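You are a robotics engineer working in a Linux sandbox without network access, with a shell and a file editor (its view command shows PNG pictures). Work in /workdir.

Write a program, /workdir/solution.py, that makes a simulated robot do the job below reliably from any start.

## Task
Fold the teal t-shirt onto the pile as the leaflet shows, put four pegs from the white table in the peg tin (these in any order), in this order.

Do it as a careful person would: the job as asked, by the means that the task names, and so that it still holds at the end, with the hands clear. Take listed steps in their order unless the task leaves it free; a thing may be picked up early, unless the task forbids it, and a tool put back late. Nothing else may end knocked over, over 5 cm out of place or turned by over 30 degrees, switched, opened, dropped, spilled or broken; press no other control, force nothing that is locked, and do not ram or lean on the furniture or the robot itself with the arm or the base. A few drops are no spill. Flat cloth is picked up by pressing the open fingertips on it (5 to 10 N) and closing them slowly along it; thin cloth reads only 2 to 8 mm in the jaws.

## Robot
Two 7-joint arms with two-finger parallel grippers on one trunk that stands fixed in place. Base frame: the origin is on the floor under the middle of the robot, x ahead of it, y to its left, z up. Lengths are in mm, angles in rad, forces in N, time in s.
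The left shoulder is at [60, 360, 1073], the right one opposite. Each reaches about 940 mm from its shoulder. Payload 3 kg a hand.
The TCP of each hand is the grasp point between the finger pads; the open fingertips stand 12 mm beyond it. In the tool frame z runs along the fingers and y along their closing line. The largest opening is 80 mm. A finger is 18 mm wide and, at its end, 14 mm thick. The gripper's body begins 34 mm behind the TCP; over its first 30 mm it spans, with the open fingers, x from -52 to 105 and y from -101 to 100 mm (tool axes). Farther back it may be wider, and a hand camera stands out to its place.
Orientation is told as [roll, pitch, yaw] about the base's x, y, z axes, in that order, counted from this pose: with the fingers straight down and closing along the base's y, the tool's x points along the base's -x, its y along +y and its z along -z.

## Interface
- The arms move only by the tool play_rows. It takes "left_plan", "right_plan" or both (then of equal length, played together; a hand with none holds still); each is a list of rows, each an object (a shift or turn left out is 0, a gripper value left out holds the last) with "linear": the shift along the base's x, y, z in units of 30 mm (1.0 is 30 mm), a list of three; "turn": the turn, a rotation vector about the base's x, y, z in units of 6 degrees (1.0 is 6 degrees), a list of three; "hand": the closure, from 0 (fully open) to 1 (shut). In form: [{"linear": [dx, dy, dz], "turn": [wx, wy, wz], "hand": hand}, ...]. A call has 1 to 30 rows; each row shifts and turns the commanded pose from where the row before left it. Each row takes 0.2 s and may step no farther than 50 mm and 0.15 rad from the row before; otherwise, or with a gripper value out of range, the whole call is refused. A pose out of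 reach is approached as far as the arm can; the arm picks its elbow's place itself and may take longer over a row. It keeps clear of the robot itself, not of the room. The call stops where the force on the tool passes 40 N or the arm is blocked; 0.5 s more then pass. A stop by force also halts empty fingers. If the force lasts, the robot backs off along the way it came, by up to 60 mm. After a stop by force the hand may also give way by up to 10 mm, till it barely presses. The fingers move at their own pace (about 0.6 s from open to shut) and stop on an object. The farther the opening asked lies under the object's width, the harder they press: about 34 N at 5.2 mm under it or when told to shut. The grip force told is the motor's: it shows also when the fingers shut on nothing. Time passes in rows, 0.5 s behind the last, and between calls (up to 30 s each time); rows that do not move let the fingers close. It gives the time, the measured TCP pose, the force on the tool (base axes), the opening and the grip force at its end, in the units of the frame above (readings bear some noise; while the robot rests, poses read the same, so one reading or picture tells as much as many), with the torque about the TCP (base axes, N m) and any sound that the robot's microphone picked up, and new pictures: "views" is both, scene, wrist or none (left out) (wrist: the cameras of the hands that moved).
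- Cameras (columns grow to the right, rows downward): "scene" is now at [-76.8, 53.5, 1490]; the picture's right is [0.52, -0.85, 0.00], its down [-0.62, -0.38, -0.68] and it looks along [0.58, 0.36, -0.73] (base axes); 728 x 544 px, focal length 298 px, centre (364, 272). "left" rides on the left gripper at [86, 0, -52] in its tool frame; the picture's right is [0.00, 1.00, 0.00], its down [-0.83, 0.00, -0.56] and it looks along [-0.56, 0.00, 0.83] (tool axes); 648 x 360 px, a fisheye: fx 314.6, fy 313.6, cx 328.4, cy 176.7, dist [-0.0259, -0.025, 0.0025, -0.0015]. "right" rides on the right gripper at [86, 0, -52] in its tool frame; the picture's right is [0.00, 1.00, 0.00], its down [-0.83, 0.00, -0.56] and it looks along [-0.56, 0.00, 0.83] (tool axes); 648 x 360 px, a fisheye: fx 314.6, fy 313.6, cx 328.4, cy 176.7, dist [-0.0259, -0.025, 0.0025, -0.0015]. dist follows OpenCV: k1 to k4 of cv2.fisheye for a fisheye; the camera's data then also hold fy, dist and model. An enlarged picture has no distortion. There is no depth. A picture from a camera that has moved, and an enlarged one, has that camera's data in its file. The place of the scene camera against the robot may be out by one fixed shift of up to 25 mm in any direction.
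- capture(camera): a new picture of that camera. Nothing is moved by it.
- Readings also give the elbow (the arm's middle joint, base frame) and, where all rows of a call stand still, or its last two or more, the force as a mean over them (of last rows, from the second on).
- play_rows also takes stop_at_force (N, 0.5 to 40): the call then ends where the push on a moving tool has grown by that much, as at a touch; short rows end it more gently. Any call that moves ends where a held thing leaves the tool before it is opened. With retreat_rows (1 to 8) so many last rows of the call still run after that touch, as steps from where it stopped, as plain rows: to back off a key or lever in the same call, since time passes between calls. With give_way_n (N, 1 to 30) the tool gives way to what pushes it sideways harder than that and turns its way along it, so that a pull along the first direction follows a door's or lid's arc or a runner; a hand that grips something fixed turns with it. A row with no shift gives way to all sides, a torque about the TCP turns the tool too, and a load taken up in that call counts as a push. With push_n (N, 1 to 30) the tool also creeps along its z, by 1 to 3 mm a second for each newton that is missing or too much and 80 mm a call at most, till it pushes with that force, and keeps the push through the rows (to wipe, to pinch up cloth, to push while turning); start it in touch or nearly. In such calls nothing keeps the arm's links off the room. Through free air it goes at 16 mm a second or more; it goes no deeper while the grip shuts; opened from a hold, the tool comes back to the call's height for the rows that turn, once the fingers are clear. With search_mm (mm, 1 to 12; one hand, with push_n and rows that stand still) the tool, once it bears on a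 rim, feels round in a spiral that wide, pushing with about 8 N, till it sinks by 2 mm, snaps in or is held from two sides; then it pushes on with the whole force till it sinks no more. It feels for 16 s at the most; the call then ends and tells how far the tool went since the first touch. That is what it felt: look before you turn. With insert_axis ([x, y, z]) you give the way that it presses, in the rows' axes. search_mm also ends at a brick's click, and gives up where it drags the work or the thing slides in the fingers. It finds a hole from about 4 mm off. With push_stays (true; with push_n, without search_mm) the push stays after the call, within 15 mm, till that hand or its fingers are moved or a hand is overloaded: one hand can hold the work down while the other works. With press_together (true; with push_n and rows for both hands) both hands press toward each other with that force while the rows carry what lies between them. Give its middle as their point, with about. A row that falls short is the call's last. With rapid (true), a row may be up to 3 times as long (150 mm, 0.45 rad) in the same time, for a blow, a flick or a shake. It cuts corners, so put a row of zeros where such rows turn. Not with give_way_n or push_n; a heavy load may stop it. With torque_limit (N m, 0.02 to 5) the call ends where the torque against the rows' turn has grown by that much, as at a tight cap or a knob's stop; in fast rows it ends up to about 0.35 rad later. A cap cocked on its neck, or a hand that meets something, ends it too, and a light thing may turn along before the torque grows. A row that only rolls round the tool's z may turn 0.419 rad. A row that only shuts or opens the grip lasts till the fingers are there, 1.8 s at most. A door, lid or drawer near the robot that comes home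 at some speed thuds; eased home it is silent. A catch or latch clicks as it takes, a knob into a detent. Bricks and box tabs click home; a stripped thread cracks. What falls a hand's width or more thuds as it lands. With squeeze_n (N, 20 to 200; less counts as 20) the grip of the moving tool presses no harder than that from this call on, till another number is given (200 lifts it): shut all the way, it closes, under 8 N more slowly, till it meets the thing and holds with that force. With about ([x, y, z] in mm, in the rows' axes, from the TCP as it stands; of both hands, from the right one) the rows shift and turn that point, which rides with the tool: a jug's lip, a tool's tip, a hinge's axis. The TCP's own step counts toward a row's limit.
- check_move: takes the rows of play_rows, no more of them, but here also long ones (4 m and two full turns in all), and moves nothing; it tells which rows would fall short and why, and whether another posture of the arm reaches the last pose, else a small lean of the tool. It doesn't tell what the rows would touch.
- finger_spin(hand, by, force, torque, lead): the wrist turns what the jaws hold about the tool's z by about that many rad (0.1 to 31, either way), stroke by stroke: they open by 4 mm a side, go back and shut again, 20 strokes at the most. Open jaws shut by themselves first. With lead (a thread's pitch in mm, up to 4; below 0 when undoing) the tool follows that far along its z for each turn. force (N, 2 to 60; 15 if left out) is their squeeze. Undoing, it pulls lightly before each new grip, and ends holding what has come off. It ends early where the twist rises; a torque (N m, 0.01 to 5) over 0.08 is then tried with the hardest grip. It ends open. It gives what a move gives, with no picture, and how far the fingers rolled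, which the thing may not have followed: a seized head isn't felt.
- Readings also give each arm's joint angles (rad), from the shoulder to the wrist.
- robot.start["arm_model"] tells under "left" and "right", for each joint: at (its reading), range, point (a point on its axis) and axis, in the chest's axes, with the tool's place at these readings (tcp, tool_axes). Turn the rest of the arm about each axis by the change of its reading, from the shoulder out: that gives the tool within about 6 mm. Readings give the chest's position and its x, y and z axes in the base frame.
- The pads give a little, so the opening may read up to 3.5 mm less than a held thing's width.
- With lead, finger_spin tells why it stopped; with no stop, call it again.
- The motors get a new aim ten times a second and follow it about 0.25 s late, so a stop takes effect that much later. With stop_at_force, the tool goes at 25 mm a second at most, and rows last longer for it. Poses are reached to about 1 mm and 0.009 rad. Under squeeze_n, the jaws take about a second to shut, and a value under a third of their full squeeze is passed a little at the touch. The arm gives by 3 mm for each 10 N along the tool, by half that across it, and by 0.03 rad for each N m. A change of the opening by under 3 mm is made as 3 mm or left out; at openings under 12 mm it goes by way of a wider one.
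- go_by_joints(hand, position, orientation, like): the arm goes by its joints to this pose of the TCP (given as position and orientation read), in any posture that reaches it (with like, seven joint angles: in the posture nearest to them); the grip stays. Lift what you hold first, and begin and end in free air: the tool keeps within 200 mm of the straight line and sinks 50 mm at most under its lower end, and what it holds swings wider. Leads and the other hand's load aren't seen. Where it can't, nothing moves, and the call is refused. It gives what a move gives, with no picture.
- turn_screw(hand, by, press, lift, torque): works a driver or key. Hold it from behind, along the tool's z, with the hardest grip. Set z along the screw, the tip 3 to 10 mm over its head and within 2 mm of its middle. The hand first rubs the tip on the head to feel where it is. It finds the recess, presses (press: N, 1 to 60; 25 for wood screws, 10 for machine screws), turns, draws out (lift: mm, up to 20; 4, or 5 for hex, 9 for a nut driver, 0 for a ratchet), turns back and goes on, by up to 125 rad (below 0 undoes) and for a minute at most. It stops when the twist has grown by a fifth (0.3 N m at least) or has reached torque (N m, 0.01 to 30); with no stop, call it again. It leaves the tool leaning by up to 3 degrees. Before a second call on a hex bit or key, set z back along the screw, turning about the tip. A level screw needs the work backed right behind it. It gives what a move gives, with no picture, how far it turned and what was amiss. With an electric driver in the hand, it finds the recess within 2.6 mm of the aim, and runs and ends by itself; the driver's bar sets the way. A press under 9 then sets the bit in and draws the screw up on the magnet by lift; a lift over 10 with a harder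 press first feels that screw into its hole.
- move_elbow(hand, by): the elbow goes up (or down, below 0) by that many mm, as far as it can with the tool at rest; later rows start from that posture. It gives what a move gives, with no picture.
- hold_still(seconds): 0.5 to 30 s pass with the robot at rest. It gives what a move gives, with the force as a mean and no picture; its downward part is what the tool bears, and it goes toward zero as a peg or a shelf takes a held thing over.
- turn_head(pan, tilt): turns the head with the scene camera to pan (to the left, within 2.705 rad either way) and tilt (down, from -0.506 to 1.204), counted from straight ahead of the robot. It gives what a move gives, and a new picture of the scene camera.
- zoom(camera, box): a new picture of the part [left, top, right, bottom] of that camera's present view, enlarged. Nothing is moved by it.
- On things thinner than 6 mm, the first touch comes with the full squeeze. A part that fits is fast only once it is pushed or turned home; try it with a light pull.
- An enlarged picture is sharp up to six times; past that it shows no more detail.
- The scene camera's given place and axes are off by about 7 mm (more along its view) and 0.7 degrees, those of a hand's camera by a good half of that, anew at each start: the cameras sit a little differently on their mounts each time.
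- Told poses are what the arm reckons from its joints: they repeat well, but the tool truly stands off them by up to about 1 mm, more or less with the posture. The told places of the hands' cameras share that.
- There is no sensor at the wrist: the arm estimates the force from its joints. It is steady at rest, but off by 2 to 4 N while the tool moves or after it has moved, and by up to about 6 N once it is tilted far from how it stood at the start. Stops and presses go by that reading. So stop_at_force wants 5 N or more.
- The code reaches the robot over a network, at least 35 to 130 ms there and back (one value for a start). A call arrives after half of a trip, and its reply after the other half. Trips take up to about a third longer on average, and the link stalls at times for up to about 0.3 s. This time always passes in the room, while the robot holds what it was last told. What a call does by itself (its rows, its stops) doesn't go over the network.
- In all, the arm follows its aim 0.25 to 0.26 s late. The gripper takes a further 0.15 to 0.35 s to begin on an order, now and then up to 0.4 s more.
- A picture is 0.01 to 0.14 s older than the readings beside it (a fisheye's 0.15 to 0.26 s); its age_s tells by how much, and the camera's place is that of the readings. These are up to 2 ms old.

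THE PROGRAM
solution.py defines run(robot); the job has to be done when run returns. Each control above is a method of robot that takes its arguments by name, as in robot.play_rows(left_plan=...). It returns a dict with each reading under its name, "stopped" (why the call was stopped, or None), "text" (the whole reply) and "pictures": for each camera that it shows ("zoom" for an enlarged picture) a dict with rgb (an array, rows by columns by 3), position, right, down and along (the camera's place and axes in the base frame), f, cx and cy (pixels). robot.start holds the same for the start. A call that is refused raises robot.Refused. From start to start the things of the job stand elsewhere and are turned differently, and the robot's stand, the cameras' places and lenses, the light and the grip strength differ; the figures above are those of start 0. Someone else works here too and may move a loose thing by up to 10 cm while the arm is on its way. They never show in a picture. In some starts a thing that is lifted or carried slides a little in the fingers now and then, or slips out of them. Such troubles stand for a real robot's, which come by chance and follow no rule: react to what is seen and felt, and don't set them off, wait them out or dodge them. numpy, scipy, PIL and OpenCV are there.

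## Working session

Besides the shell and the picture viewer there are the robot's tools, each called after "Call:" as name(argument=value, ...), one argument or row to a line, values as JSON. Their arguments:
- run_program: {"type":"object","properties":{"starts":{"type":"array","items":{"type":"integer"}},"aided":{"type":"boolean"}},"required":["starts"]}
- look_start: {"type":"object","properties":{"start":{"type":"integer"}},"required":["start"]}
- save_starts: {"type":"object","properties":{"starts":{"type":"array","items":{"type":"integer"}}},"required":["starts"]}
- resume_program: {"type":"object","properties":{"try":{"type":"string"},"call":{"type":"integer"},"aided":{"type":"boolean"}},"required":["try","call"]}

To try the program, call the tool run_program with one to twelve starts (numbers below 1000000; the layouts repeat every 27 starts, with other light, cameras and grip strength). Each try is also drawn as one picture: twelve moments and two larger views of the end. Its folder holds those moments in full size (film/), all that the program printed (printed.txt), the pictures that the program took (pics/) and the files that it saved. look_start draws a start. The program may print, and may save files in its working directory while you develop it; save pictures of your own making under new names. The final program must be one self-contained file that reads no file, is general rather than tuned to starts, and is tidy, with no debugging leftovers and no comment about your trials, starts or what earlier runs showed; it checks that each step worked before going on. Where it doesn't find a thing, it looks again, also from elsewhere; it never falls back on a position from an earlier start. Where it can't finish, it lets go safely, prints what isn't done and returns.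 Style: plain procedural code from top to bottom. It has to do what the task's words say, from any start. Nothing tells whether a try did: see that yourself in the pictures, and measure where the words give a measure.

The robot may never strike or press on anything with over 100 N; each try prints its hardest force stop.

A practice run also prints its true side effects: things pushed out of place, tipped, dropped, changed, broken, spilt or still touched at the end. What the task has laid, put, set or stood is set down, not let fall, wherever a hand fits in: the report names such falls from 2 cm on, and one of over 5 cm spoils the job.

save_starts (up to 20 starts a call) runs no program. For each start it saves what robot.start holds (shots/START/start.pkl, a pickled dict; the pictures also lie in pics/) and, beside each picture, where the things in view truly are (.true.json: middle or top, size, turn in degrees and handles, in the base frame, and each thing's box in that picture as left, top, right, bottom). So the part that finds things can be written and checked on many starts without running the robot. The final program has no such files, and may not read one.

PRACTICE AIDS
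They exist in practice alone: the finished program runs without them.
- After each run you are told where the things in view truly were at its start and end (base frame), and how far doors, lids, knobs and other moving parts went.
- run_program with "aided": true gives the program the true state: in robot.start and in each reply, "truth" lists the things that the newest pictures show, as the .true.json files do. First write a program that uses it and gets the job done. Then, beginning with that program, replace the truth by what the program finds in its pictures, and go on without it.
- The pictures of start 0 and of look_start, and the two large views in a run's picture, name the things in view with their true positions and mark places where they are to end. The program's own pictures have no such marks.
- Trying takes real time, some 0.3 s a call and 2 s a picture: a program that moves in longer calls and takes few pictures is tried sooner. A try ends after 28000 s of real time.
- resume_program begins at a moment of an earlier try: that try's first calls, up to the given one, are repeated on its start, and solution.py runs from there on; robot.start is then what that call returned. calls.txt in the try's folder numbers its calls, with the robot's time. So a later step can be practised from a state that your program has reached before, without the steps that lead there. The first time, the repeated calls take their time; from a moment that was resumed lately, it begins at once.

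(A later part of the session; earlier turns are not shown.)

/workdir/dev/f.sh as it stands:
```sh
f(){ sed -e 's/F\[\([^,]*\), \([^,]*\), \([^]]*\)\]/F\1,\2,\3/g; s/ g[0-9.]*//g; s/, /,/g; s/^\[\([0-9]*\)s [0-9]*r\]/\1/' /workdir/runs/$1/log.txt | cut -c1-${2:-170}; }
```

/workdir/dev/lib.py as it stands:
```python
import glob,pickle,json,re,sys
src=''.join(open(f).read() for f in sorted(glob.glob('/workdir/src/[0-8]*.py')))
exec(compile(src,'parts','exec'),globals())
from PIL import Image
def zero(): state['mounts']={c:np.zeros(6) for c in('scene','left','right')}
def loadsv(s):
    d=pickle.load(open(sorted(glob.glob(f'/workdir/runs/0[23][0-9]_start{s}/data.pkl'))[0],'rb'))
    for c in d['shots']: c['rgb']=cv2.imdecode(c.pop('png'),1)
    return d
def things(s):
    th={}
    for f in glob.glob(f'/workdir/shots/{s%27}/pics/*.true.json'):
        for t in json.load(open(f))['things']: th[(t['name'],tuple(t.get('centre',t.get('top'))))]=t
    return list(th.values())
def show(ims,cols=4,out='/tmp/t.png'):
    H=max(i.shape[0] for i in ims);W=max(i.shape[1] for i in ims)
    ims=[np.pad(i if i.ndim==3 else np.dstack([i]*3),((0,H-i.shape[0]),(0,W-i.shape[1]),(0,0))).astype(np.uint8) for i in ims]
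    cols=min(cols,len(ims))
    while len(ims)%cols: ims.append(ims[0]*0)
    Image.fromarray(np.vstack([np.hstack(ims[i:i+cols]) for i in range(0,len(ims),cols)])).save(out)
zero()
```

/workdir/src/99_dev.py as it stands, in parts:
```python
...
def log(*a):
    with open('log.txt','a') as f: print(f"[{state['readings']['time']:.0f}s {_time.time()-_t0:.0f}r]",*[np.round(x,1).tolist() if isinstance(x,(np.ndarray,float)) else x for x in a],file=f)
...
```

Call:
run_program(
  starts=[1,3,4,5,7,10,11,14,16,18,19,21],
  aided=true,
)

```text
start 1: the program ran to its end; ended at 347 s after 210 calls; force stops 0; side effects: none; picture: runs/036_start1/film.png
truly, at the start (base frame, mm): teal t-shirt middle [620.0, 13.0, 763.0], its own corners (two of the hem, then the upper outer ends) [[590.0, 12.0, 750.0], [579.0, -6.0, 741.0], [659.0, -44.0, 741.0], [537.0, 77.0, 741.0]], the middle of its top edge [673.0, 47.0, 742.0], 22% lying open; peg middle [526.0, 206.0, 748.0], turned -7.0 degrees; peg tin inside top [945.0, 468.0, 744.0], turned -127.0 degrees; peg middle [642.0, 486.0, 748.0], turned 3.0 degrees; peg middle [484.0, -655.0, 748.0], turned 176.0 degrees; peg middle [587.0, -147.0, 748.0], turned -152.0 degrees; folded yellow t-shirt middle [645.0, -339.0, 771.0], turned -101.0 degrees; folded red t-shirt middle [641.0, -351.0, 750.0], turned -103.0 degrees
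truly, at the end (base frame, mm): teal t-shirt middle [686.0, 13.0, 744.0], its own corners (two of the hem, then the upper outer ends) [[479.0, 182.0, 742.0], [477.0, -139.0, 752.0], [770.0, -234.0, 748.0], [783.0, 255.0, 752.0]], the middle of its top edge [709.0, 12.0, 746.0], 76% lying open; peg middle [500.0, 450.0, 748.0], turned 12.0 degrees; peg tin inside top [945.0, 468.0, 744.0], turned -127.0 degrees; peg middle [524.0, 373.0, 748.0], turned 1.0 degrees; peg middle [484.0, -655.0, 748.0], turned 176.0 degrees; peg middle [642.0, 486.0, 748.0], turned 3.0 degrees

start 3: the program ran to its end; ended at 559 s after 313 calls; force stops 0; side effects: none; picture: runs/036_start3/film.png
truly, at the start (base frame, mm): teal t-shirt middle [702.0, -48.0, 763.0], its own corners (two of the hem, then the upper outer ends) [[673.0, -45.0, 751.0], [659.0, -62.0, 741.0], [734.0, -110.0, 741.0], [628.0, 26.0, 741.0]], the middle of its top edge [759.0, -21.0, 742.0], 22% lying open; peg middle [538.0, 247.0, 748.0], turned 112.0 degrees; peg tin inside top [855.0, 344.0, 744.0], turned 74.0 degrees; peg middle [496.0, -105.0, 748.0], turned -82.0 degrees; peg middle [599.0, -276.0, 748.0], turned 164.0 degrees; peg middle [641.0, 416.0, 748.0], turned -99.0 degrees; folded yellow t-shirt middle [640.0, -432.0, 771.0], turned -106.0 degrees; folded red t-shirt middle [635.0, -440.0, 750.0], turned -109.0 degrees; leaflet middle [999.0, -143.0, 873.0], turned -88.0 degrees
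truly, at the end (base frame, mm): teal t-shirt middle [619.0, -428.0, 793.0], its own corners (two of the hem, then the upper outer ends) [[708.0, -353.0, 745.0], [681.0, -471.0, 783.0], [683.0, -501.0, 797.0], [677.0, -426.0, 795.0]], the middle of its top edge [700.0, -450.0, 816.0], 31% lying open; peg middle [503.0, 449.0, 748.0], turned -169.0 degrees; peg tin inside top [855.0, 344.0, 744.0], turned 74.0 degrees; peg middle [520.0, 369.0, 748.0], turned 2.0 degrees; peg middle [502.0, 539.0, 748.0], turned -156.0 degrees; peg middle [641.0, 416.0, 748.0], turned -99.0 degrees; folded yellow t-shirt middle [623.0, -434.0, 771.0], turned -100.0 degrees

start 4: the program ran to its end; ended at 371 s after 219 calls; force stops 0; side effects: none; picture: runs/036_start4/film.png
truly, at the start (base frame, mm): teal t-shirt middle [570.0, -30.0, 763.0], its own corners (two of the hem, then the upper outer ends) [[540.0, -24.0, 751.0], [525.0, -39.0, 741.0], [594.0, -95.0, 741.0], [504.0, 52.0, 741.0]], the middle of its top edge [629.0, -10.0, 742.0], 22% lying open; peg middle [548.0, 400.0, 748.0], turned -118.0 degrees; peg tin inside top [717.0, 497.0, 744.0], turned 167.0 degrees; peg middle [441.0, -687.0, 748.0], turned -12.0 degrees; peg middle [453.0, -266.0, 748.0], turned -146.0 degrees; peg middle [504.0, 290.0, 748.0], turned 93.0 degrees; folded yellow t-shirt middle [620.0, -441.0, 771.0], turned -90.0 degrees; folded red t-shirt middle [619.0, -451.0, 750.0], turned -93.0 degrees; peg tin middle [717.0, 497.0, 762.0], turned 167.0 degrees
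truly, at the end (base frame, mm): teal t-shirt middle [604.0, -10.0, 744.0], its own corners (two of the hem, then the upper outer ends) [[782.0, 128.0, 763.0], [773.0, -169.0, 756.0], [494.0, -245.0, 741.0], [502.0, 239.0, 746.0]], the middle of its top edge [410.0, -9.0, 742.0], 89% lying open; peg middle [487.0, 460.0, 748.0], turned -166.0 degrees; peg tin inside top [717.0, 497.0, 744.0], turned 167.0 degrees; peg middle [463.0, 341.0, 748.0], turned -3.0 degrees; peg middle [548.0, 400.0, 748.0], turned -118.0 degrees; peg middle [441.0, -687.0, 748.0], turned -12.0 degrees; folded yellow t-shirt middle [620.0, -441.0, 771.0], turned -90.0 degrees; folded red t-shirt middle [619.0, -451.0, 750.0], turned -93.0 degrees

start 5: the program ran to its end; ended at 751 s after 421 calls; force stops 6, the hardest at 46 N; side effects: child pile was pushed out of place; picture: runs/036_start5/film.png
truly, at the start (base frame, mm): teal t-shirt middle [587.0, 81.0, 764.0], its own corners (two of the hem, then the upper outer ends) [[557.0, 79.0, 751.0], [547.0, 61.0, 741.0], [629.0, 25.0, 741.0], [506.0, 142.0, 757.0]], the middle of its top edge [641.0, 117.0, 746.0], 22% lying open; peg middle [693.0, 130.0, 748.0], turned -152.0 degrees; peg tin inside top [870.0, 494.0, 744.0], turned 17.0 degrees; peg middle [555.0, -198.0, 748.0], turned -35.0 degrees; peg middle [495.0, 120.0, 748.0], turned 58.0 degrees; peg middle [449.0, -481.0, 748.0], turned 51.0 degrees; folded yellow t-shirt middle [677.0, -390.0, 771.0], turned -112.0 degrees; folded red t-shirt middle [671.0, -393.0, 750.0], turned -114.0 degrees
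truly, at the end (base frame, mm): teal t-shirt middle [531.0, -220.0, 759.0], its own corners (two of the hem, then the upper outer ends) [[642.0, -227.0, 749.0], [580.0, -282.0, 772.0], [557.0, -233.0, 763.0], [615.0, -240.0, 777.0]], the middle of its top edge [612.0, -259.0, 748.0], 20% lying open; peg middle [499.0, 440.0, 748.0], turned 10.0 degrees; peg tin inside top [870.0, 494.0, 744.0], turned 17.0 degrees; peg middle [508.0, 359.0, 748.0], turned 0.0 degrees; peg middle [610.0, -581.0, 748.0], turned -22.0 degrees; peg middle [731.0, -608.0, 748.0], turned 159.0 degrees; folded yellow t-shirt middle [530.0, -375.0, 771.0], turned -93.0 degrees; folded red t-shirt middle [537.0, -379.0, 750.0], turned -93.0 degrees

start 7: the program ran to its end; ended at 392 s after 237 calls; force stops 1, the hardest at 40 N; side effects: none; picture: runs/036_start7/film.png
truly, at the start (base frame, mm): teal t-shirt middle [654.0, 48.0, 763.0], its own corners (two of the hem, then the upper outer ends) [[625.0, 46.0, 751.0], [614.0, 27.0, 741.0], [695.0, -8.0, 741.0], [570.0, 109.0, 741.0]], the middle of its top edge [706.0, 84.0, 742.0], 22% lying open; peg middle [539.0, 265.0, 748.0], turned 53.0 degrees; peg tin inside top [826.0, 376.0, 744.0], turned 29.0 degrees; peg middle [510.0, -486.0, 748.0], turned -9.0 degrees; peg middle [642.0, 470.0, 748.0], turned -162.0 degrees; peg middle [450.0, -228.0, 748.0], turned 154.0 degrees; folded yellow t-shirt middle [665.0, -319.0, 771.0], turned -76.0 degrees; folded red t-shirt middle [667.0, -321.0, 750.0], turned -78.0 degrees; leaflet middle [963.0, -13.0, 873.0], turned -82.0 degrees
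truly, at the end (base frame, mm): teal t-shirt middle [666.0, -4.0, 745.0], its own corners (two of the hem, then the upper outer ends) [[457.0, 163.0, 742.0], [456.0, -158.0, 749.0], [764.0, -256.0, 752.0], [765.0, 244.0, 751.0]], the middle of its top edge [698.0, -6.0, 746.0], 77% lying open; peg middle [500.0, 450.0, 748.0], turned 12.0 degrees; peg tin inside top [826.0, 376.0, 744.0], turned 29.0 degrees; peg middle [513.0, 371.0, 748.0], turned -179.0 degrees; peg middle [478.0, 537.0, 748.0], turned -157.0 degrees; peg middle [642.0, 470.0, 748.0], turned -162.0 degrees

start 10: the program ran to its end; ended at 420 s after 234 calls; force stops 0; side effects: none; picture: runs/036_start10/film.png
truly, at the start (base frame, mm): teal t-shirt middle [620.0, 13.0, 763.0], its own corners (two of the hem, then the upper outer ends) [[590.0, 12.0, 750.0], [579.0, -6.0, 741.0], [659.0, -44.0, 741.0], [537.0, 77.0, 741.0]], the middle of its top edge [673.0, 47.0, 742.0], 22% lying open; peg middle [498.0, -87.0, 748.0], turned 31.0 degrees; peg tin inside top [807.0, 218.0, 744.0], turned -4.0 degrees; peg middle [480.0, 295.0, 748.0], turned -29.0 degrees; peg middle [654.0, -150.0, 748.0], turned -174.0 degrees; peg middle [669.0, 159.0, 748.0], turned -167.0 degrees; folded yellow t-shirt middle [728.0, -390.0, 771.0], turned -95.0 degrees; folded red t-shirt middle [726.0, -403.0, 750.0], turned -97.0 degrees; peg tin middle [807.0, 218.0, 762.0], turned -4.0 degrees
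truly, at the end (base frame, mm): teal t-shirt middle [625.0, -42.0, 747.0], its own corners (two of the hem, then the upper outer ends) [[415.0, 120.0, 742.0], [427.0, -199.0, 752.0], [753.0, -255.0, 745.0], [753.0, 159.0, 748.0]], the middle of its top edge [644.0, -43.0, 746.0], 72% lying open; peg middle [500.0, 451.0, 748.0], turned -167.0 degrees; peg tin inside top [807.0, 218.0, 744.0], turned -4.0 degrees; peg middle [534.0, 374.0, 748.0], turned -179.0 degrees; peg middle [484.0, 537.0, 748.0], turned -156.0 degrees; peg middle [480.0, 295.0, 748.0], turned -29.0 degrees

start 11: the program ran to its end; ended at 356 s after 213 calls; force stops 0; side effects: none; picture: runs/036_start11/film.png
truly, at the start (base frame, mm): teal t-shirt middle [610.0, -9.0, 763.0], its own corners (two of the hem, then the upper outer ends) [[582.0, -19.0, 751.0], [576.0, -40.0, 741.0], [663.0, -54.0, 741.0], [513.0, 29.0, 741.0]], the middle of its top edge [652.0, 37.0, 742.0], 23% lying open; peg middle [763.0, -168.0, 748.0], turned 105.0 degrees; peg tin inside top [873.0, 356.0, 744.0], turned -145.0 degrees; peg middle [494.0, 436.0, 748.0], turned 81.0 degrees; peg middle [522.0, -263.0, 748.0], turned 162.0 degrees; peg middle [450.0, 269.0, 748.0], turned -116.0 degrees; leaflet middle [975.0, -73.0, 873.0], turned -81.0 degrees; folded yellow t-shirt middle [713.0, -487.0, 771.0], turned -63.0 degrees; peg tin middle [873.0, 356.0, 762.0], turned -145.0 degrees
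truly, at the end (base frame, mm): teal t-shirt middle [646.0, 40.0, 745.0], its own corners (two of the hem, then the upper outer ends) [[874.0, 143.0, 749.0], [816.0, -115.0, 748.0], [537.0, 62.0, 756.0], [539.0, 243.0, 751.0]], the middle of its top edge [454.0, 4.0, 742.0], 74% lying open; peg middle [590.0, 433.0, 748.0], turned 8.0 degrees; peg tin inside top [873.0, 356.0, 744.0], turned -145.0 degrees; peg middle [552.0, 353.0, 748.0], turned -1.0 degrees; peg middle [663.0, 518.0, 748.0], turned -166.0 degrees; peg middle [494.0, 436.0, 748.0], turned 81.0 degrees

start 14: the program ran to its end; ended at 346 s after 207 calls; force stops 0; side effects: none; picture: runs/036_start14/film.png
truly, at the start (base frame, mm): teal t-shirt middle [686.0, 42.0, 763.0], its own corners (two of the hem, then the upper outer ends) [[656.0, 38.0, 751.0], [647.0, 19.0, 741.0], [730.0, -12.0, 741.0], [598.0, 98.0, 741.0]], the middle of its top edge [736.0, 80.0, 742.0], 23% lying open; peg middle [483.0, -610.0, 748.0], turned -93.0 degrees; peg tin inside top [880.0, 602.0, 744.0], turned -88.0 degrees; peg middle [561.0, 358.0, 748.0], turned 149.0 degrees; peg middle [585.0, -426.0, 748.0], turned -21.0 degrees; peg middle [634.0, 528.0, 748.0], turned -64.0 degrees; folded yellow t-shirt middle [776.0, -316.0, 771.0], turned -89.0 degrees; folded red t-shirt middle [775.0, -324.0, 750.0], turned -91.0 degrees; leaflet middle [932.0, 94.0, 873.0], turned -92.0 degrees
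truly, at the end (base frame, mm): teal t-shirt middle [607.0, -1.0, 746.0], its own corners (two of the hem, then the upper outer ends) [[403.0, 160.0, 742.0], [407.0, -160.0, 749.0], [744.0, -216.0, 751.0], [734.0, 230.0, 751.0]], the middle of its top edge [621.0, -3.0, 748.0], 73% lying open; peg middle [504.0, 449.0, 748.0], turned -169.0 degrees; peg tin inside top [880.0, 602.0, 744.0], turned -88.0 degrees; peg middle [561.0, 358.0, 748.0], turned 149.0 degrees; peg middle [634.0, 528.0, 748.0], turned -64.0 degrees; peg middle [483.0, -610.0, 748.0], turned -93.0 degrees

start 16: the program ran to its end; ended at 417 s after 241 calls; force stops 0; side effects: none; picture: runs/036_start16/film.png
truly, at the start (base frame, mm): teal t-shirt middle [570.0, -31.0, 763.0], its own corners (two of the hem, then the upper outer ends) [[540.0, -27.0, 751.0], [526.0, -42.0, 741.0], [598.0, -94.0, 741.0], [500.0, 47.0, 741.0]], the middle of its top edge [628.0, -7.0, 742.0], 22% lying open; peg middle [638.0, -215.0, 748.0], turned 179.0 degrees; peg middle [536.0, -655.0, 748.0], turned 88.0 degrees; peg middle [592.0, 190.0, 748.0], turned -26.0 degrees; peg middle [583.0, 337.0, 748.0], turned -89.0 degrees; folded yellow t-shirt middle [667.0, -464.0, 771.0], turned -63.0 degrees; folded red t-shirt middle [669.0, -475.0, 750.0], turned -66.0 degrees; leaflet middle [915.0, -17.0, 873.0], turned -89.0 degrees
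truly, at the end (base frame, mm): teal t-shirt middle [664.0, 26.0, 745.0], its own corners (two of the hem, then the upper outer ends) [[440.0, 163.0, 748.0], [473.0, -157.0, 747.0], [764.0, -201.0, 748.0], [751.0, 274.0, 753.0]], the middle of its top edge [688.0, 31.0, 746.0], 76% lying open; peg middle [500.0, 450.0, 748.0], turned 11.0 degrees; peg tin inside top [910.0, 453.0, 744.0], turned 18.0 degrees; peg middle [500.0, 366.0, 748.0], turned -180.0 degrees; peg middle [617.0, 473.0, 748.0], turned 10.0 degrees; peg middle [583.0, 337.0, 748.0], turned -89.0 degrees

start 18: the program ran to its end; ended at 614 s after 334 calls; force stops 1, the hardest at 51 N; side effects: none; picture: runs/036_start18/film.png
truly, at the start (base frame, mm): teal t-shirt middle [667.0, 35.0, 763.0], its own corners (two of the hem, then the upper outer ends) [[637.0, 37.0, 751.0], [624.0, 20.0, 741.0], [700.0, -26.0, 741.0], [590.0, 107.0, 741.0]], the middle of its top edge [723.0, 64.0, 742.0], 22% lying open; peg middle [610.0, 158.0, 748.0], turned 4.0 degrees; peg tin inside top [777.0, 492.0, 744.0], turned -145.0 degrees; peg middle [681.0, -166.0, 748.0], turned -13.0 degrees; peg middle [463.0, 531.0, 748.0], turned -79.0 degrees; peg middle [636.0, -517.0, 748.0], turned -142.0 degrees; folded yellow t-shirt middle [736.0, -319.0, 771.0], turned -95.0 degrees; folded red t-shirt middle [734.0, -332.0, 750.0], turned -98.0 degrees
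truly, at the end (base frame, mm): teal t-shirt middle [700.0, -252.0, 775.0], its own corners (two of the hem, then the upper outer ends) [[776.0, -222.0, 741.0], [705.0, -415.0, 783.0], [701.0, -316.0, 796.0], [786.0, -237.0, 791.0]], the middle of its top edge [796.0, -291.0, 787.0], 24% lying open; peg middle [502.0, 428.0, 748.0], turned 9.0 degrees; peg tin inside top [777.0, 492.0, 744.0], turned -145.0 degrees; peg middle [486.0, -536.0, 748.0], turned -22.0 degrees; peg middle [463.0, 531.0, 748.0], turned -79.0 degrees; peg middle [636.0, -517.0, 748.0], turned -142.0 degrees

start 19: the program ran to its end; ended at 402 s after 232 calls; force stops 0; side effects: none; picture: runs/036_start19/film.png
truly, at the start (base frame, mm): teal t-shirt middle [617.0, 45.0, 763.0], its own corners (two of the hem, then the upper outer ends) [[590.0, 32.0, 751.0], [588.0, 10.0, 741.0], [676.0, 9.0, 741.0], [515.0, 69.0, 741.0]], the middle of its top edge [652.0, 97.0, 742.0], 23% lying open; peg middle [507.0, -423.0, 748.0], turned -50.0 degrees; peg tin inside top [864.0, 603.0, 744.0], turned -126.0 degrees; peg middle [575.0, -510.0, 748.0], turned -128.0 degrees; peg middle [642.0, 319.0, 748.0], turned -103.0 degrees; peg middle [526.0, 577.0, 748.0], turned -66.0 degrees; folded yellow t-shirt middle [750.0, -284.0, 771.0], turned -120.0 degrees; folded red t-shirt middle [743.0, -286.0, 750.0], turned -123.0 degrees
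truly, at the end (base frame, mm): teal t-shirt middle [611.0, 32.0, 748.0], its own corners (two of the hem, then the upper outer ends) [[413.0, 200.0, 742.0], [407.0, -122.0, 752.0], [737.0, -176.0, 749.0], [751.0, 235.0, 750.0]], the middle of its top edge [622.0, 28.0, 746.0], 71% lying open; peg middle [504.0, 451.0, 748.0], turned 12.0 degrees; peg tin inside top [864.0, 603.0, 744.0], turned -126.0 degrees; peg middle [514.0, 370.0, 748.0], turned -179.0 degrees; peg middle [526.0, 577.0, 748.0], turned -66.0 degrees; peg middle [575.0, -510.0, 748.0], turned -128.0 degrees

start 21: the program ran to its end; ended at 462 s after 283 calls; force stops 0; side effects: none; picture: runs/036_start21/film.png
truly, at the start (base frame, mm): teal t-shirt middle [635.0, 18.0, 763.0], its own corners (two of the hem, then the upper outer ends) [[605.0, 17.0, 751.0], [594.0, -1.0, 741.0], [674.0, -39.0, 741.0], [552.0, 82.0, 741.0]], the middle of its top edge [688.0, 52.0, 742.0], 22% lying open; peg middle [453.0, -555.0, 748.0], turned 120.0 degrees; peg middle [680.0, -194.0, 748.0], turned 178.0 degrees; peg middle [558.0, 483.0, 748.0], turned 38.0 degrees; peg middle [680.0, 155.0, 748.0], turned 24.0 degrees; folded yellow t-shirt middle [597.0, -376.0, 771.0], turned -97.0 degrees; folded red t-shirt middle [595.0, -390.0, 750.0], turned -100.0 degrees
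truly, at the end (base frame, mm): teal t-shirt middle [630.0, -19.0, 744.0], its own corners (two of the hem, then the upper outer ends) [[431.0, 157.0, 742.0], [413.0, -166.0, 748.0], [722.0, -267.0, 750.0], [737.0, 214.0, 749.0]], the middle of its top edge [653.0, -23.0, 746.0], 76% lying open; peg middle [460.0, 441.0, 748.0], turned 11.0 degrees; peg tin inside top [912.0, 493.0, 744.0], turned -103.0 degrees; peg middle [553.0, 387.0, 748.0], turned 2.0 degrees; peg middle [484.0, 538.0, 748.0], turned 23.0 degrees; peg middle [558.0, 483.0, 748.0], turned 38.0 degrees; folded yellow t-shirt middle [603.0, -386.0, 771.0], turned -94.0 degrees
```

```bash
cd /workdir/dev; python3 notes.py '036_*' 150 '0,12'
```

```text
(no output)
```

View /tmp/t.png

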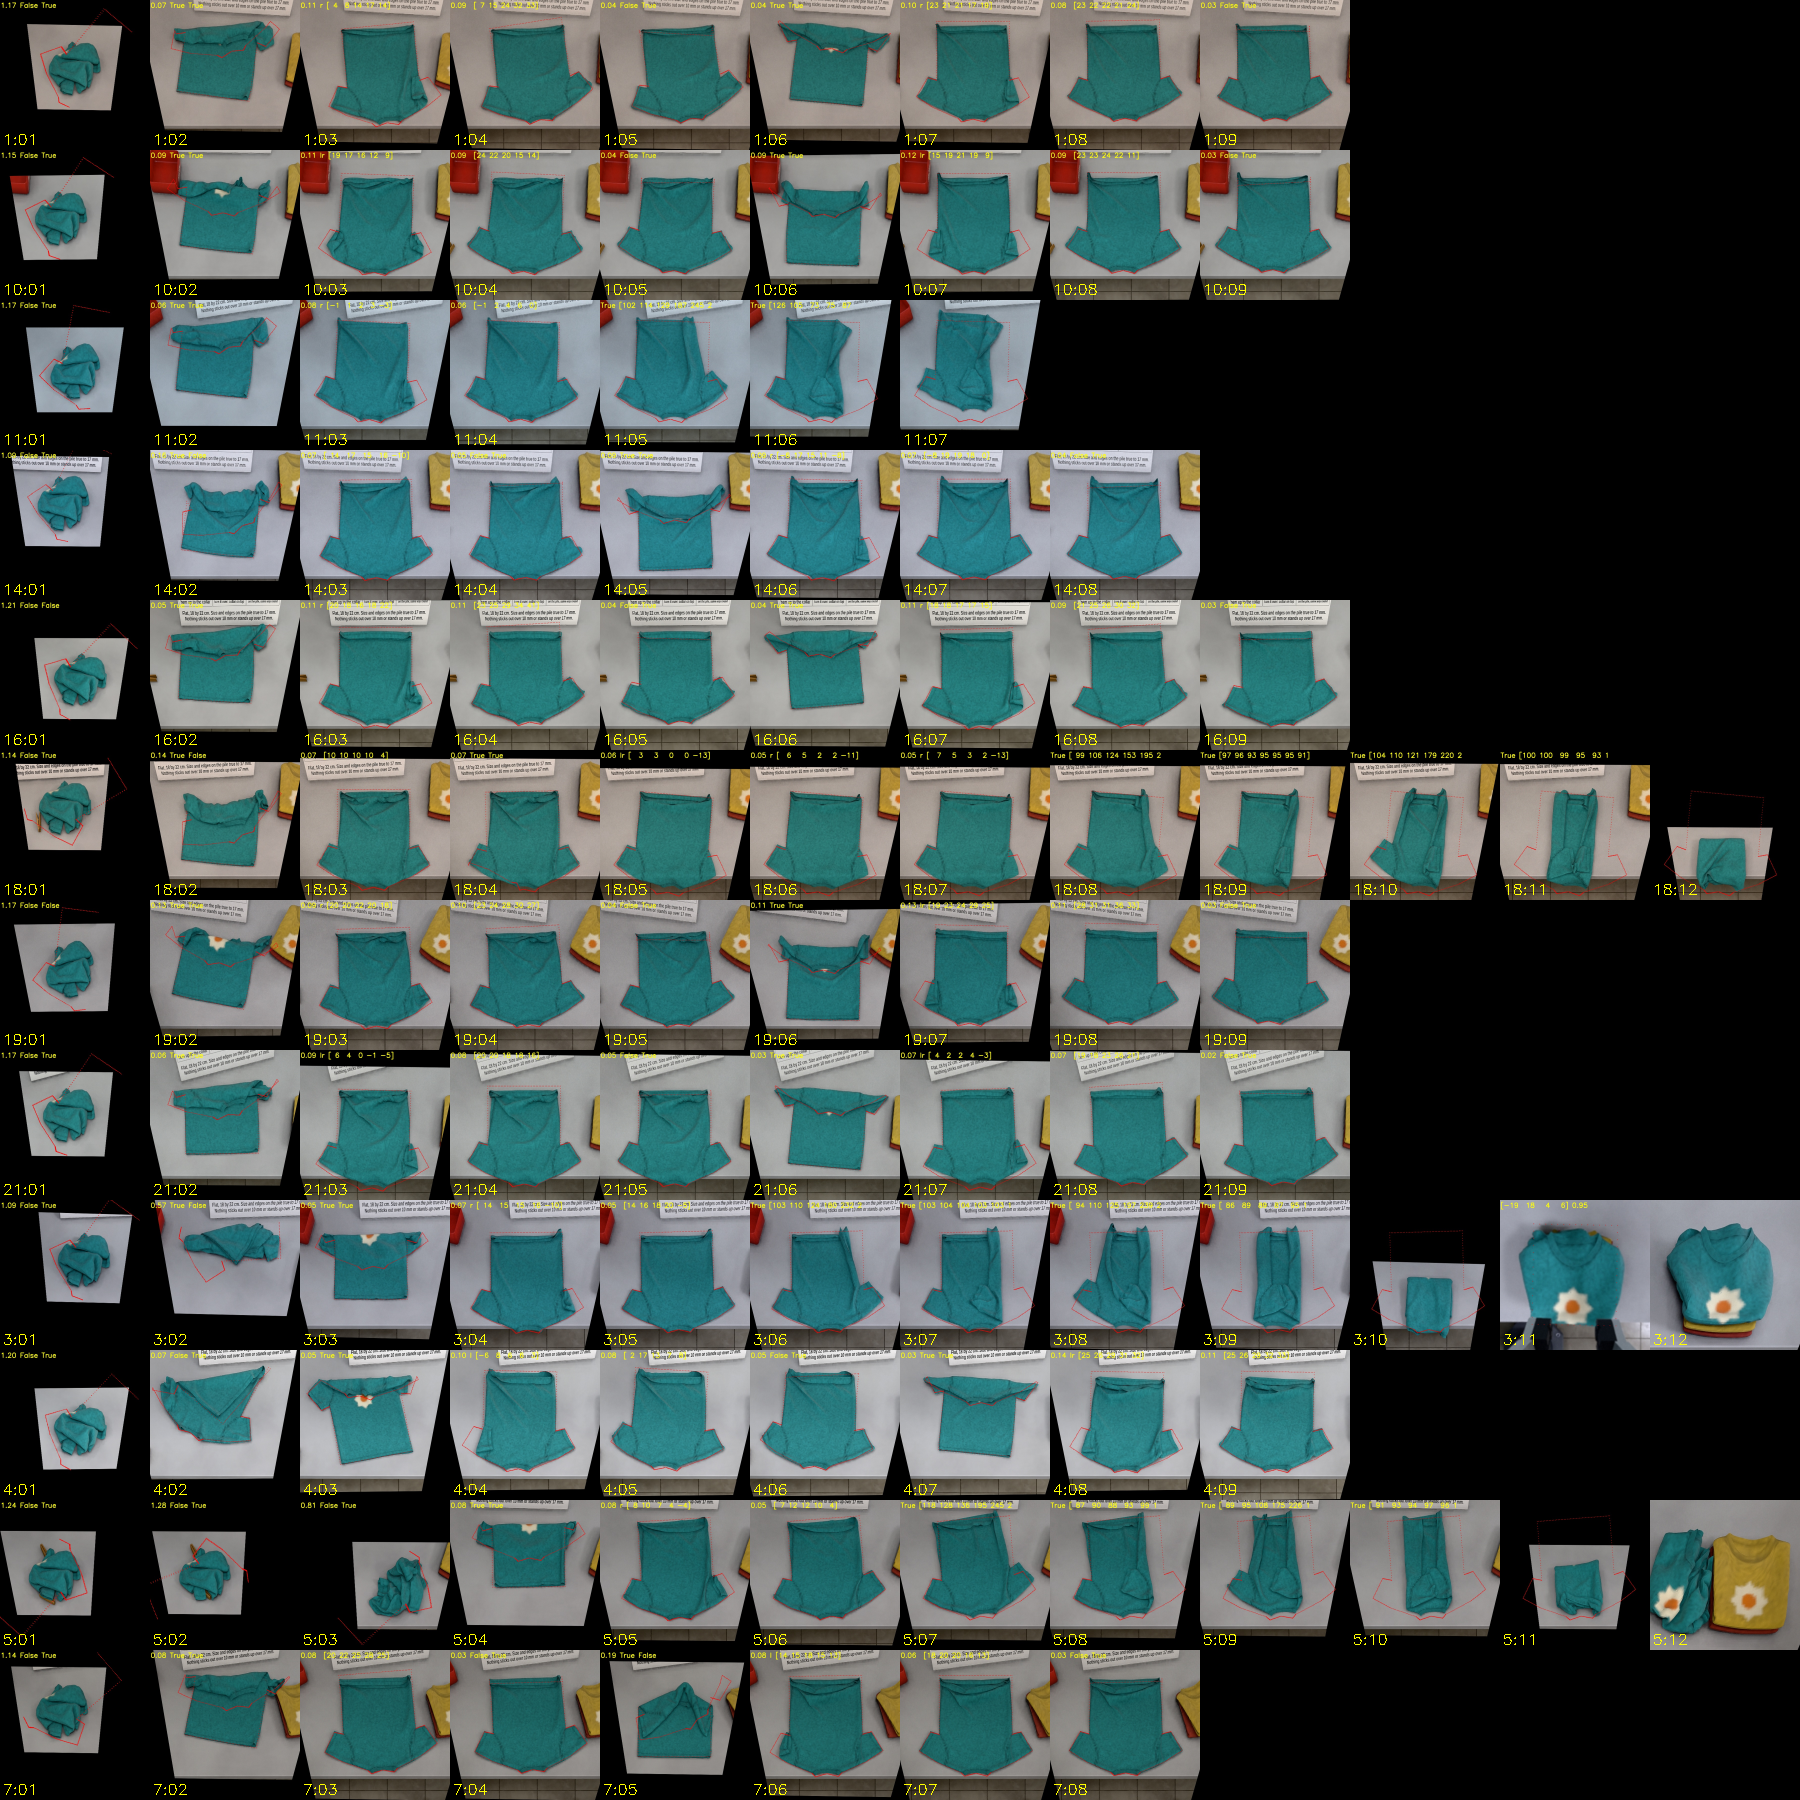

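```bash
cd /workdir; python3 - <<'E'
import re,glob,ast,numpy as np
for d in sorted(glob.glob('runs/03[234]_start*')):
    L=open(d+'/log.txt').read().split('\n')
    e=[i for i,l in enumerate(L) if 'spread True' in l]
    if not e: continue
    n=[i for i,l in enumerate(L[:e[0]]) if 'NOTE' in l][-1]
    m=re.search(r"\{'own.*",L[n]); 
    if not m: continue
    t=ast.literal_eval(m.group(0)); C=np.array(t['own_corners'])[:,:2]
    h=C[:2]; ax=h[1]-h[0]; ax/=np.linalg.norm(ax); nn=np.array([-ax[1],ax[0]]); nn*=np.sign((np.array(t['neck'][:2])-h[0])@nn)
    out=[]
    for l in L[n:e[0]]:
        m=re.search(r"#\d+ ([lr]) \[(.*?)\] F\[(.*?)\] o([\d.]+) g([\d.]+) *$",l)
        if m:
            p=np.array(eval(m[2]),float)
            if p[2]<770 and float(m[5])>20 and p[2]>760:
                c=h[np.argmin(np.linalg.norm(h-p[:2],axis=1))]; out.append((m[1],int((p[:2]-c)@nn),int(abs((p[:2]-c)@ax)),float(m[4])))
    m=[re.search(r"\{'own.*",l) for l in L[e[0]:] if 'NOTE' in l][0]; t=ast.literal_eval(m.group(0)); C=np.array(t['own_corners'])
    print(d[5:],out,'len',np.round(np.linalg.norm(C[:2,:2].mean(0)-C[2:,:2].mean(0))),C[:2,2])
E
. dev/f.sh; f 036_start5 200 | sed -n '/DUMP dock/,/DUMP laid/p' | head -30;  f 036_start18 200 | sed -n '/DUMP dock/,/DUMP laid/p' | head -30
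```

```text
032_start14 [('r', 10, 7, 3.0)] len 313.0 [750. 752.]
032_start19 [('r', 12, 7, 2.7)] len 301.0 [750. 753.]
032_start21 [] len 314.0 [765. 755.]
032_start24 [] len 225.0 [753. 768.]
032_start4 [] len 302.0 [769. 754.]
032_start7 [('r', 13, 8, 2.6)] len 298.0 [756. 756.]
033_start1 [] len 319.0 [756. 755.]
033_start10 [('r', 4, 16, 2.6), ('l', 0, 27, 2.1)] len 282.0 [754. 764.]
033_start14 [] len 320.0 [768. 748.]
033_start16 [('r', 12, 2, 1.1), ('l', 9, 13, 1.5)] len 323.0 [753. 758.]
033_start18 [('r', 13, 5, 2.2)] len 315.0 [765. 758.]
033_start19 [('r', 4, 17, 2.3), ('l', -5, 28, 1.9)] len 286.0 [754. 764.]
033_start2 [('r', 6, 19, 1.4), ('l', 6, 34, 2.1)] len 289.0 [748. 759.]
033_start3 [('r', 7, 5, 2.1)] len 325.0 [757. 746.]
033_start4 [('l', 23, 16, 4.0), ('r', 5, 10, 2.8)] len 286.0 [755. 753.]
033_start5 [('l', 6, 26, 2.9)] len 284.0 [763. 767.]
034_start1 [('l', 6, 11, 2.1), ('r', 4, 9, 1.8)] len 341.0 [752. 749.]
034_start10 [('r', 7, 13, 1.8)] len 336.0 [761. 749.]
034_start14 [('r', 6, 9, 2.3)] len 336.0 [754. 751.]
034_start16 [('r', 10, 9, 2.3)] len 321.0 [754. 761.]
034_start18 [('r', 10, 8, 2.5)] len 319.0 [755. 756.]
034_start19 [('l', 10, 10, 0.0), ('l', 10, 21, 2.7)] len 327.0 [757. 748.]
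034_start3 [('l', 7, 10, 0.0), ('l', 6, 15, 3.1)] len 337.0 [751. 754.]
034_start4 [('l', 6, 11, 2.4), ('r', 5, 8, 1.8)] len 335.0 [750. 745.]
034_start5 [('l', -109, 4, 3.2), ('r', 137, 101, 1.8)] len 286.0 [742. 749.]
034_start7 [('l', 6, 6, 2.6)] len 326.0 [759. 757.]
591 DUMP dock.pkl 361
595 #364 l [621,112,899,-85,1,-12] F-2.7,-0.7,-1.0 o34.2 r [640,-127,899,95,-1,11] F-1.8,-1.3,-2.5 o79.9 
596 #365 l [627,55,769,-85,1,-12] F-1.8,-2.4,-2.0 o34.2 r [636,-70,768,94,-1,12] F-2.2,0.0,-0.6 o33.8 
598 #366 l [626,54,761,-86,1,-12] F-1.4,0.5,8.2 o34.6 r [637,-69,762,94,-1,12] F-3.6,0.5,11.5 o34.2 
599 #367 l [627,53,761,-86,1,-12] F-2.5,-0.8,7.1 o3.2 r [637,-69,763,94,-1,12] F-1.2,-0.8,10.2 o4.0 
600 #368 l [624,55,767,-86,1,-12] F-0.5,-0.5,-0.7 o3.2 r [635,-69,765,95,-1,12] F-1.0,-1.2,0.6 o4.0 
607 #369 l [668,-237,1031,-96,16,-21] F-2.6,0.8,-2.5 o2.9 r [653,-363,1031,84,10,11] F-1.3,0.1,-0.3 o3.6 
612 #370 l [537,-240,884,-97,17,-14] F-1.9,0.7,-1.7 o2.9 J[0.7,0.8,0.2,1.6,-0.4,0.5,-0.5] r [511,-364,876,83,21,10] F-1.6,-3.3,-2.0 o3.2 J[-1.6,0.6,1.3,2.6,-1.4,0.3,-0.5]  left hand out of reach,appro
612 turn False
614 #371 l [549,-61,884,-97,10,-8] F-2.9,-1.2,-2.1 o2.2 stopped in row 6 (right hand): the held thing left the tool; the commanded pose is now the measured one
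615 #372 l [549,-61,884,-97,10,-8] F-3.2,-1.0,-2.1 o32.0 
616 #373 l [549,-61,884,-97,10,-8] F-3.1,-1.0,-2.1 o32.0 
620 #374 l [390,600,1100,0,0,-1] F-0.2,-1.9,-0.5 o32.0 
621 #375 r [511,-364,876,83,21,10] F-1.1,-2.5,-0.2 o32.0 J[-1.6,0.6,1.3,2.6,-1.5,0.3,-0.5] 
622 #376 r [511,-364,880,83,21,10] F-1.4,-1.6,-2.5 o32.0 J[-1.6,0.6,1.3,2.6,-1.4,0.3,-0.5] 
626 #377 r [390,-600,1100,0,0,0] F-3.8,-0.9,0.6 o32.0 J[-2.6,0.9,2.2,2.4,-0.7,1.4,-0.0] 
626 POSTURE right [-2.6,0.9,2.2,2.4,-0.7,1.4,-0.0]
631 DUMP laid.pkl 378
452 DUMP dock.pkl 270
456 #273 l [532,132,900,-95,-1,-12] F0.0,-0.4,-0.7 o33.5 r [509,-107,900,85,1,12] F-2.5,-2.1,0.7 o79.9 
457 #274 l [526,73,769,-95,-1,-12] F1.5,-0.7,0.3 o33.5 r [515,-50,768,85,1,12] F-1.1,-1.4,1.2 o33.5 
458 #275 l [527,74,761,-95,-1,-12] F-0.9,-1.4,11.7 o33.8 r [516,-50,762,85,1,12] F-0.7,-3.3,16.2 o33.8 
460 #276 l [528,73,761,-95,-1,-12] F0.9,-2.2,12.0 o3.2 r [515,-49,762,85,1,12] F-3.0,-0.5,15.2 o5.8 
460 #277 l [525,75,765,-95,-1,-12] F2.2,-2.4,0.0 o3.2 r [515,-50,766,85,1,12] F-2.5,0.0,1.8 o5.4 
467 #278 l [669,-127,1032,-83,14,-15] F0.9,-0.7,-0.1 o2.9 r [685,-250,1031,97,7,13] F-1.8,0.6,0.2 o5.4 
471 #279 l [601,-208,892,-79,20,-9] F2.0,-1.4,-0.3 o2.9 J[0.7,0.8,0.1,1.5,-0.4,0.6,-0.3] r [605,-334,876,101,17,15] F-0.3,0.0,-0.5 o5.4 J[-0.3,0.3,0.4,2.4,0.7,0.2,-2.4]  left hand out of reach,approar
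471 turn False
472 #280 l [584,-140,896,-81,16,-9] F2.6,-9.2,-0.8 o1.8 stopped in row 4 (left hand): the force on the tool passed its limit at 51 N (the readings are from after the 
474 #281 l [584,-139,896,-81,16,-9] F1.0,-0.2,-0.6 o32.0 
474 #282 l [584,-139,896,-81,16,-9] F1.1,-0.1,-0.6 o32.0 
479 #283 l [390,602,1098,1,0,-1] F2.5,-2.7,-1.3 o32.0 
479 POSTURE left [-0.3,-0.5,-0.3,2.4,-0.1,1.2,-0.5]
482 #285 r [563,-150,820,103,0,0] F-1.7,0.0,2.0 o5.0 
483 #286 r [563,-150,820,103,0,0] F-0.8,-0.4,2.1 o32.0 
484 #287 r [562,-150,880,103,0,0] F-0.4,0.5,0.0 o32.0 
488 #288 r [391,-600,1101,0,0,0] F0.8,0.8,-1.1 o32.0 
488 DUMP laid.pkl 288
```

```bash
cd /workdir; grep -h "out of reach" runs/036_*/log.txt | sed -e 's/F\[[^]]*\]//g; s/ g[0-9.]*//g; s/, /,/g' | cut -c1-420 | head -20; grep -c POSTURE runs/036_*/log.txt | tr '\n' ' '; . dev/f.sh; f 036_start3 200 | sed -n '/DUMP dock/,$p' | grep -v "^[0-9]* #[0-9]* r .*o79\|o80" | head -30; grep -h "dock \|PILE" runs/036_start{3,5,18}/log.txt | cut -c1-200
```

```text
[471s 2215r] #279 l [601,-208,892,-79,20,-9]  o2.9 J[0.7,0.8,0.1,1.5,-0.4,0.6,-0.3] r [605,-334,876,101,17,15]  o5.4 J[-0.3,0.3,0.4,2.4,0.7,0.2,-2.4]  left hand out of reach,approarow 15 (row 15: the arm would meet the other arm; short by 20.0 mm and 0.035 rad)
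[608s 2680r] #329 r [573,-326,808,184,35,3]  o79.9 J[0.1,0.5,0.0,2.6,-0.0,-0.6,-3.2]  right hand out of reach,approrow 1 (row 1: joint 6 at its end (1 is at the shoulder); short by 19.0 mm and 0.0 rad)
[609s 2680r] #330 r [568,-326,809,184,35,3]  o79.9 J[0.1,0.5,0.0,2.6,-0.0,-0.6,-3.1]  right hand out of reach,approrow 1 (row 1: joint 6 at its end (1 is at the shoulder); short by 10.0 mm and 0.0 rad)
[611s 2682r] #331 r [545,-363,926,160,30,2]  o79.9 J[-0.9,0.1,0.7,2.7,-0.9,-0.1,-2.1]  right hand out of reach,approrow 7 (row 7: the arm can't take that pose from this posture; short by 14.0 mm and 0.122 rad)
[519s 2283r] #299 l [412,77,974,-61,17,-9]  o29.9 J[0.9,-0.2,-0.2,2.7,-0.3,0.3,-0.1] r [411,-472,962,64,18,8]  o30.4 J[-2.2,0.1,1.7,2.4,-2.9,-0.6,1.3]  right hand out of reach,approrow 7 (row 7: joint 5,6 at its end (1 is at the shoulder); short by 14.0 mm and 0.087 rad)
[612s 2601r] #370 l [537,-240,884,-97,17,-14]  o2.9 J[0.7,0.8,0.2,1.6,-0.4,0.5,-0.5] r [511,-364,876,83,21,10]  o3.2 J[-1.6,0.6,1.3,2.6,-1.4,0.3,-0.5]  left hand out of reach,approarow 12 (row 12: the arm would meet the other arm; short by 12.0 mm and 0.017 rad)
runs/036_start1/log.txt:5 runs/036_start10/log.txt:6 runs/036_start11/log.txt:8 runs/036_start14/log.txt:7 runs/036_start16/log.txt:7 runs/036_start18/log.txt:12 runs/036_start19/log.txt:9 runs/036_start21/log.txt:10 runs/036_start3/log.txt:10 runs/036_start4/log.txt:7 runs/036_start5/log.txt:9 runs/036_start7/log.txt:6 491 DUMP dock.pkl 287
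495 #290 l [615,100,900,-89,0,-12] F-0.6,-0.6,-0.9 o34.3 r [623,-139,898,92,-1,12] F2.2,-1.1,-1.6 o79.8 
496 #291 l [618,43,768,-88,0,-12] F0.5,1.2,1.8 o34.3 r [621,-82,769,91,0,12] F0.0,0.3,-2.0 o34.1 
498 #292 l [618,42,762,-88,0,-12] F-0.6,2.4,9.6 o34.3 r [621,-81,761,91,0,12] F0.5,-1.1,8.2 o34.1 
499 #293 l [619,42,762,-88,0,-12] F-0.2,0.4,9.3 o2.1 r [621,-80,761,91,0,12] F0.8,2.9,9.3 o2.6 
500 #294 l [615,43,765,-88,0,-12] F-0.1,0.5,0.0 o2.1 r [619,-83,766,92,0,12] F0.8,0.3,-2.4 o2.6 
507 #295 l [684,-243,1032,-91,17,-19] F-0.6,1.3,0.2 o2.1 r [681,-369,1033,89,10,12] F2.6,0.8,-1.2 o2.3 
514 #296 l [451,-238,820,-91,25,-12] F-1.4,1.7,0.7 o2.1 r [447,-365,819,89,25,11] F2.6,-1.5,-1.0 o2.3 J[-1.6,0.7,1.1,2.7,-2.2,0.2,-0.1] 
515 #297 l [451,-238,819,-91,25,-12] F-2.8,1.3,0.9 o29.9 r [447,-365,819,89,25,11] F2.4,-1.6,-1.7 o30.4 J[-1.6,0.7,1.1,2.7,-2.2,0.2,-0.1] 
517 #298 l [423,-184,912,-91,25,-12] F-1.7,0.0,0.5 o29.9 r [419,-424,912,89,25,12] F-0.8,-2.0,-0.6 o30.4 J[-1.8,0.1,1.2,2.7,-2.1,-0.4,-0.0] 
519 #299 l [412,77,974,-61,17,-9] F-1.1,1.4,1.4 o29.9 J[0.9,-0.2,-0.2,2.7,-0.3,0.3,-0.1] r [411,-472,962,64,18,8] F0.2,-1.8,-1.5 o30.4 J[-2.2,0.1,1.7,2.4,-2.9,-0.6,1.3]  right hand out of reach,appror
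519 POSTURE left [0.9,-0.2,-0.2,2.7,-0.3,0.3,-0.1]
523 POSTURE right [-2.2,0.1,1.7,2.4,-2.9,-0.6,1.3]
533 #302 r [517,-305,1031,179,34,-1] F1.0,-1.3,0.0 o30.4 
538 #304 r [390,-600,1100,0,0,0] F-0.2,0.7,-2.6 o30.4 
538 NOTE 11 0 [-19,18,4,6] 1.0 {'own_corners': [[636.0,-217.0,749.0],[622.0,-331.0,783.0],[628.0,-360.0,797.0],[610.0,-286.0,795.0]],'neck': [637.0,-306.0,816.0],'lies_open': 0.31,'top_z': 823.0}
538 NOTE 12 {'own_corners': [[636.0,-217.0,749.0],[622.0,-331.0,783.0],[628.0,-360.0,797.0],[610.0,-286.0,795.0]],'neck': [637.0,-306.0,816.0],'lies_open': 0.31,'top_z': 823.0}
538 turn True
538 DUMP laid.pkl 305
538 FULL {'middle': array([ 563.98286548,-302.52717869]),'angle': np.float64(12.0),'misfit': np.float64(16.0293719682587)}
558 PILE 270 [627.0,-433.5] 4.0 [([623.0,-434.0,771.0],-100.0)]
558 back True
558 NOTE 13 {'own_corners': [[708.0,-353.0,745.0],[681.0,-471.0,783.0],[683.0,-501.0,797.0],[677.0,-426.0,795.0]],'neck': [700.0,-450.0,816.0],'lies_open': 0.31,'top_z': 820.0}
558 DUMP state.pkl 313
[459s 2117r] dock (array([ 570., -310.]), np.float64(-5.225336855442654))
[476s 2133r] PILE 180 [542.9, -395.3] -4.0 [([544.0, -394.0, 771.0], -95.0), ([550.0, -408.0, 750.0], -97.0)]
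[491s 2145r] PILE 90 [557.8, -305.5] -1.0 []
[558s 2394r] PILE 270 [627.0, -433.5] 4.0 [([623.0, -434.0, 771.0], -100.0)]
[505s 2370r] dock (array([ 550., -310.]), np.float64(-9.479628084915573))
[578s 2467r] PILE 180 [542.7, -324.3] -12.0 []
[591s 2484r] PILE 90 [543.0, -303.8] -7.0 []
[646s 2671r] PILE 270 [544.1, -204.0] -8.0 []
[660s 2697r] PILE 270 [546.3, -199.4] -8.0 []
[674s 2722r] PILE 270 [548.4, -194.0] -8.0 []
[689s 2749r] PILE 270 [550.6, -188.9] -12.0 []
[703s 2774r] PILE 270 [552.2, -184.1] -12.0 []
[718s 2798r] PILE 270 [568.5, -71.3] -29.0 []
[738s 2867r] PILE 270 [520.4, -316.1] -3.0 [([530.0, -375.0, 771.0], -93.0), ([537.0, -379.0, 750.0], -93.0)]
[751s 2904r] PILE 270 [522.5, -306.9] -3.0 [([530.0, -375.0, 771.0], -93.0), ([537.0, -379.0, 750.0], -93.0)]
[396s 2045r] dock (array([ 630., -270.]), np.float64(4.910420347668133))
[437s 2099r] PILE 180 [623.1, -305.3] 7.0 []
[452s 2115r] PILE 90 [618.5, -268.1] 11.0 []
[501s 2379r] PILE 270 [608.9, -230.6] 3.0 []
[515s 2425r] PILE 270 [608.7, -229.7] 2.0 []
[530s 2461r] PILE 270 [608.7, -229.1] 3.0 []
[544s 2502r] PILE 270 [608.2, -228.7] 3.0 []
[558s 2540r] PILE 270 [607.7, -227.2] 2.0 []
[576s 2624r] PILE 270 [633.2, -325.9] -3.0 []
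[600s 2675r] PILE 0 [712.9, -317.7] 4.0 []
[614s 2685r] PILE 0 [713.1, -317.9] 4.0 []
```

```bash
cd /workdir/dev; python3 notes.py '036_start3,036_start5,036_start11,036_start18' 400 '-5,None'
```

```text
(no output)
```

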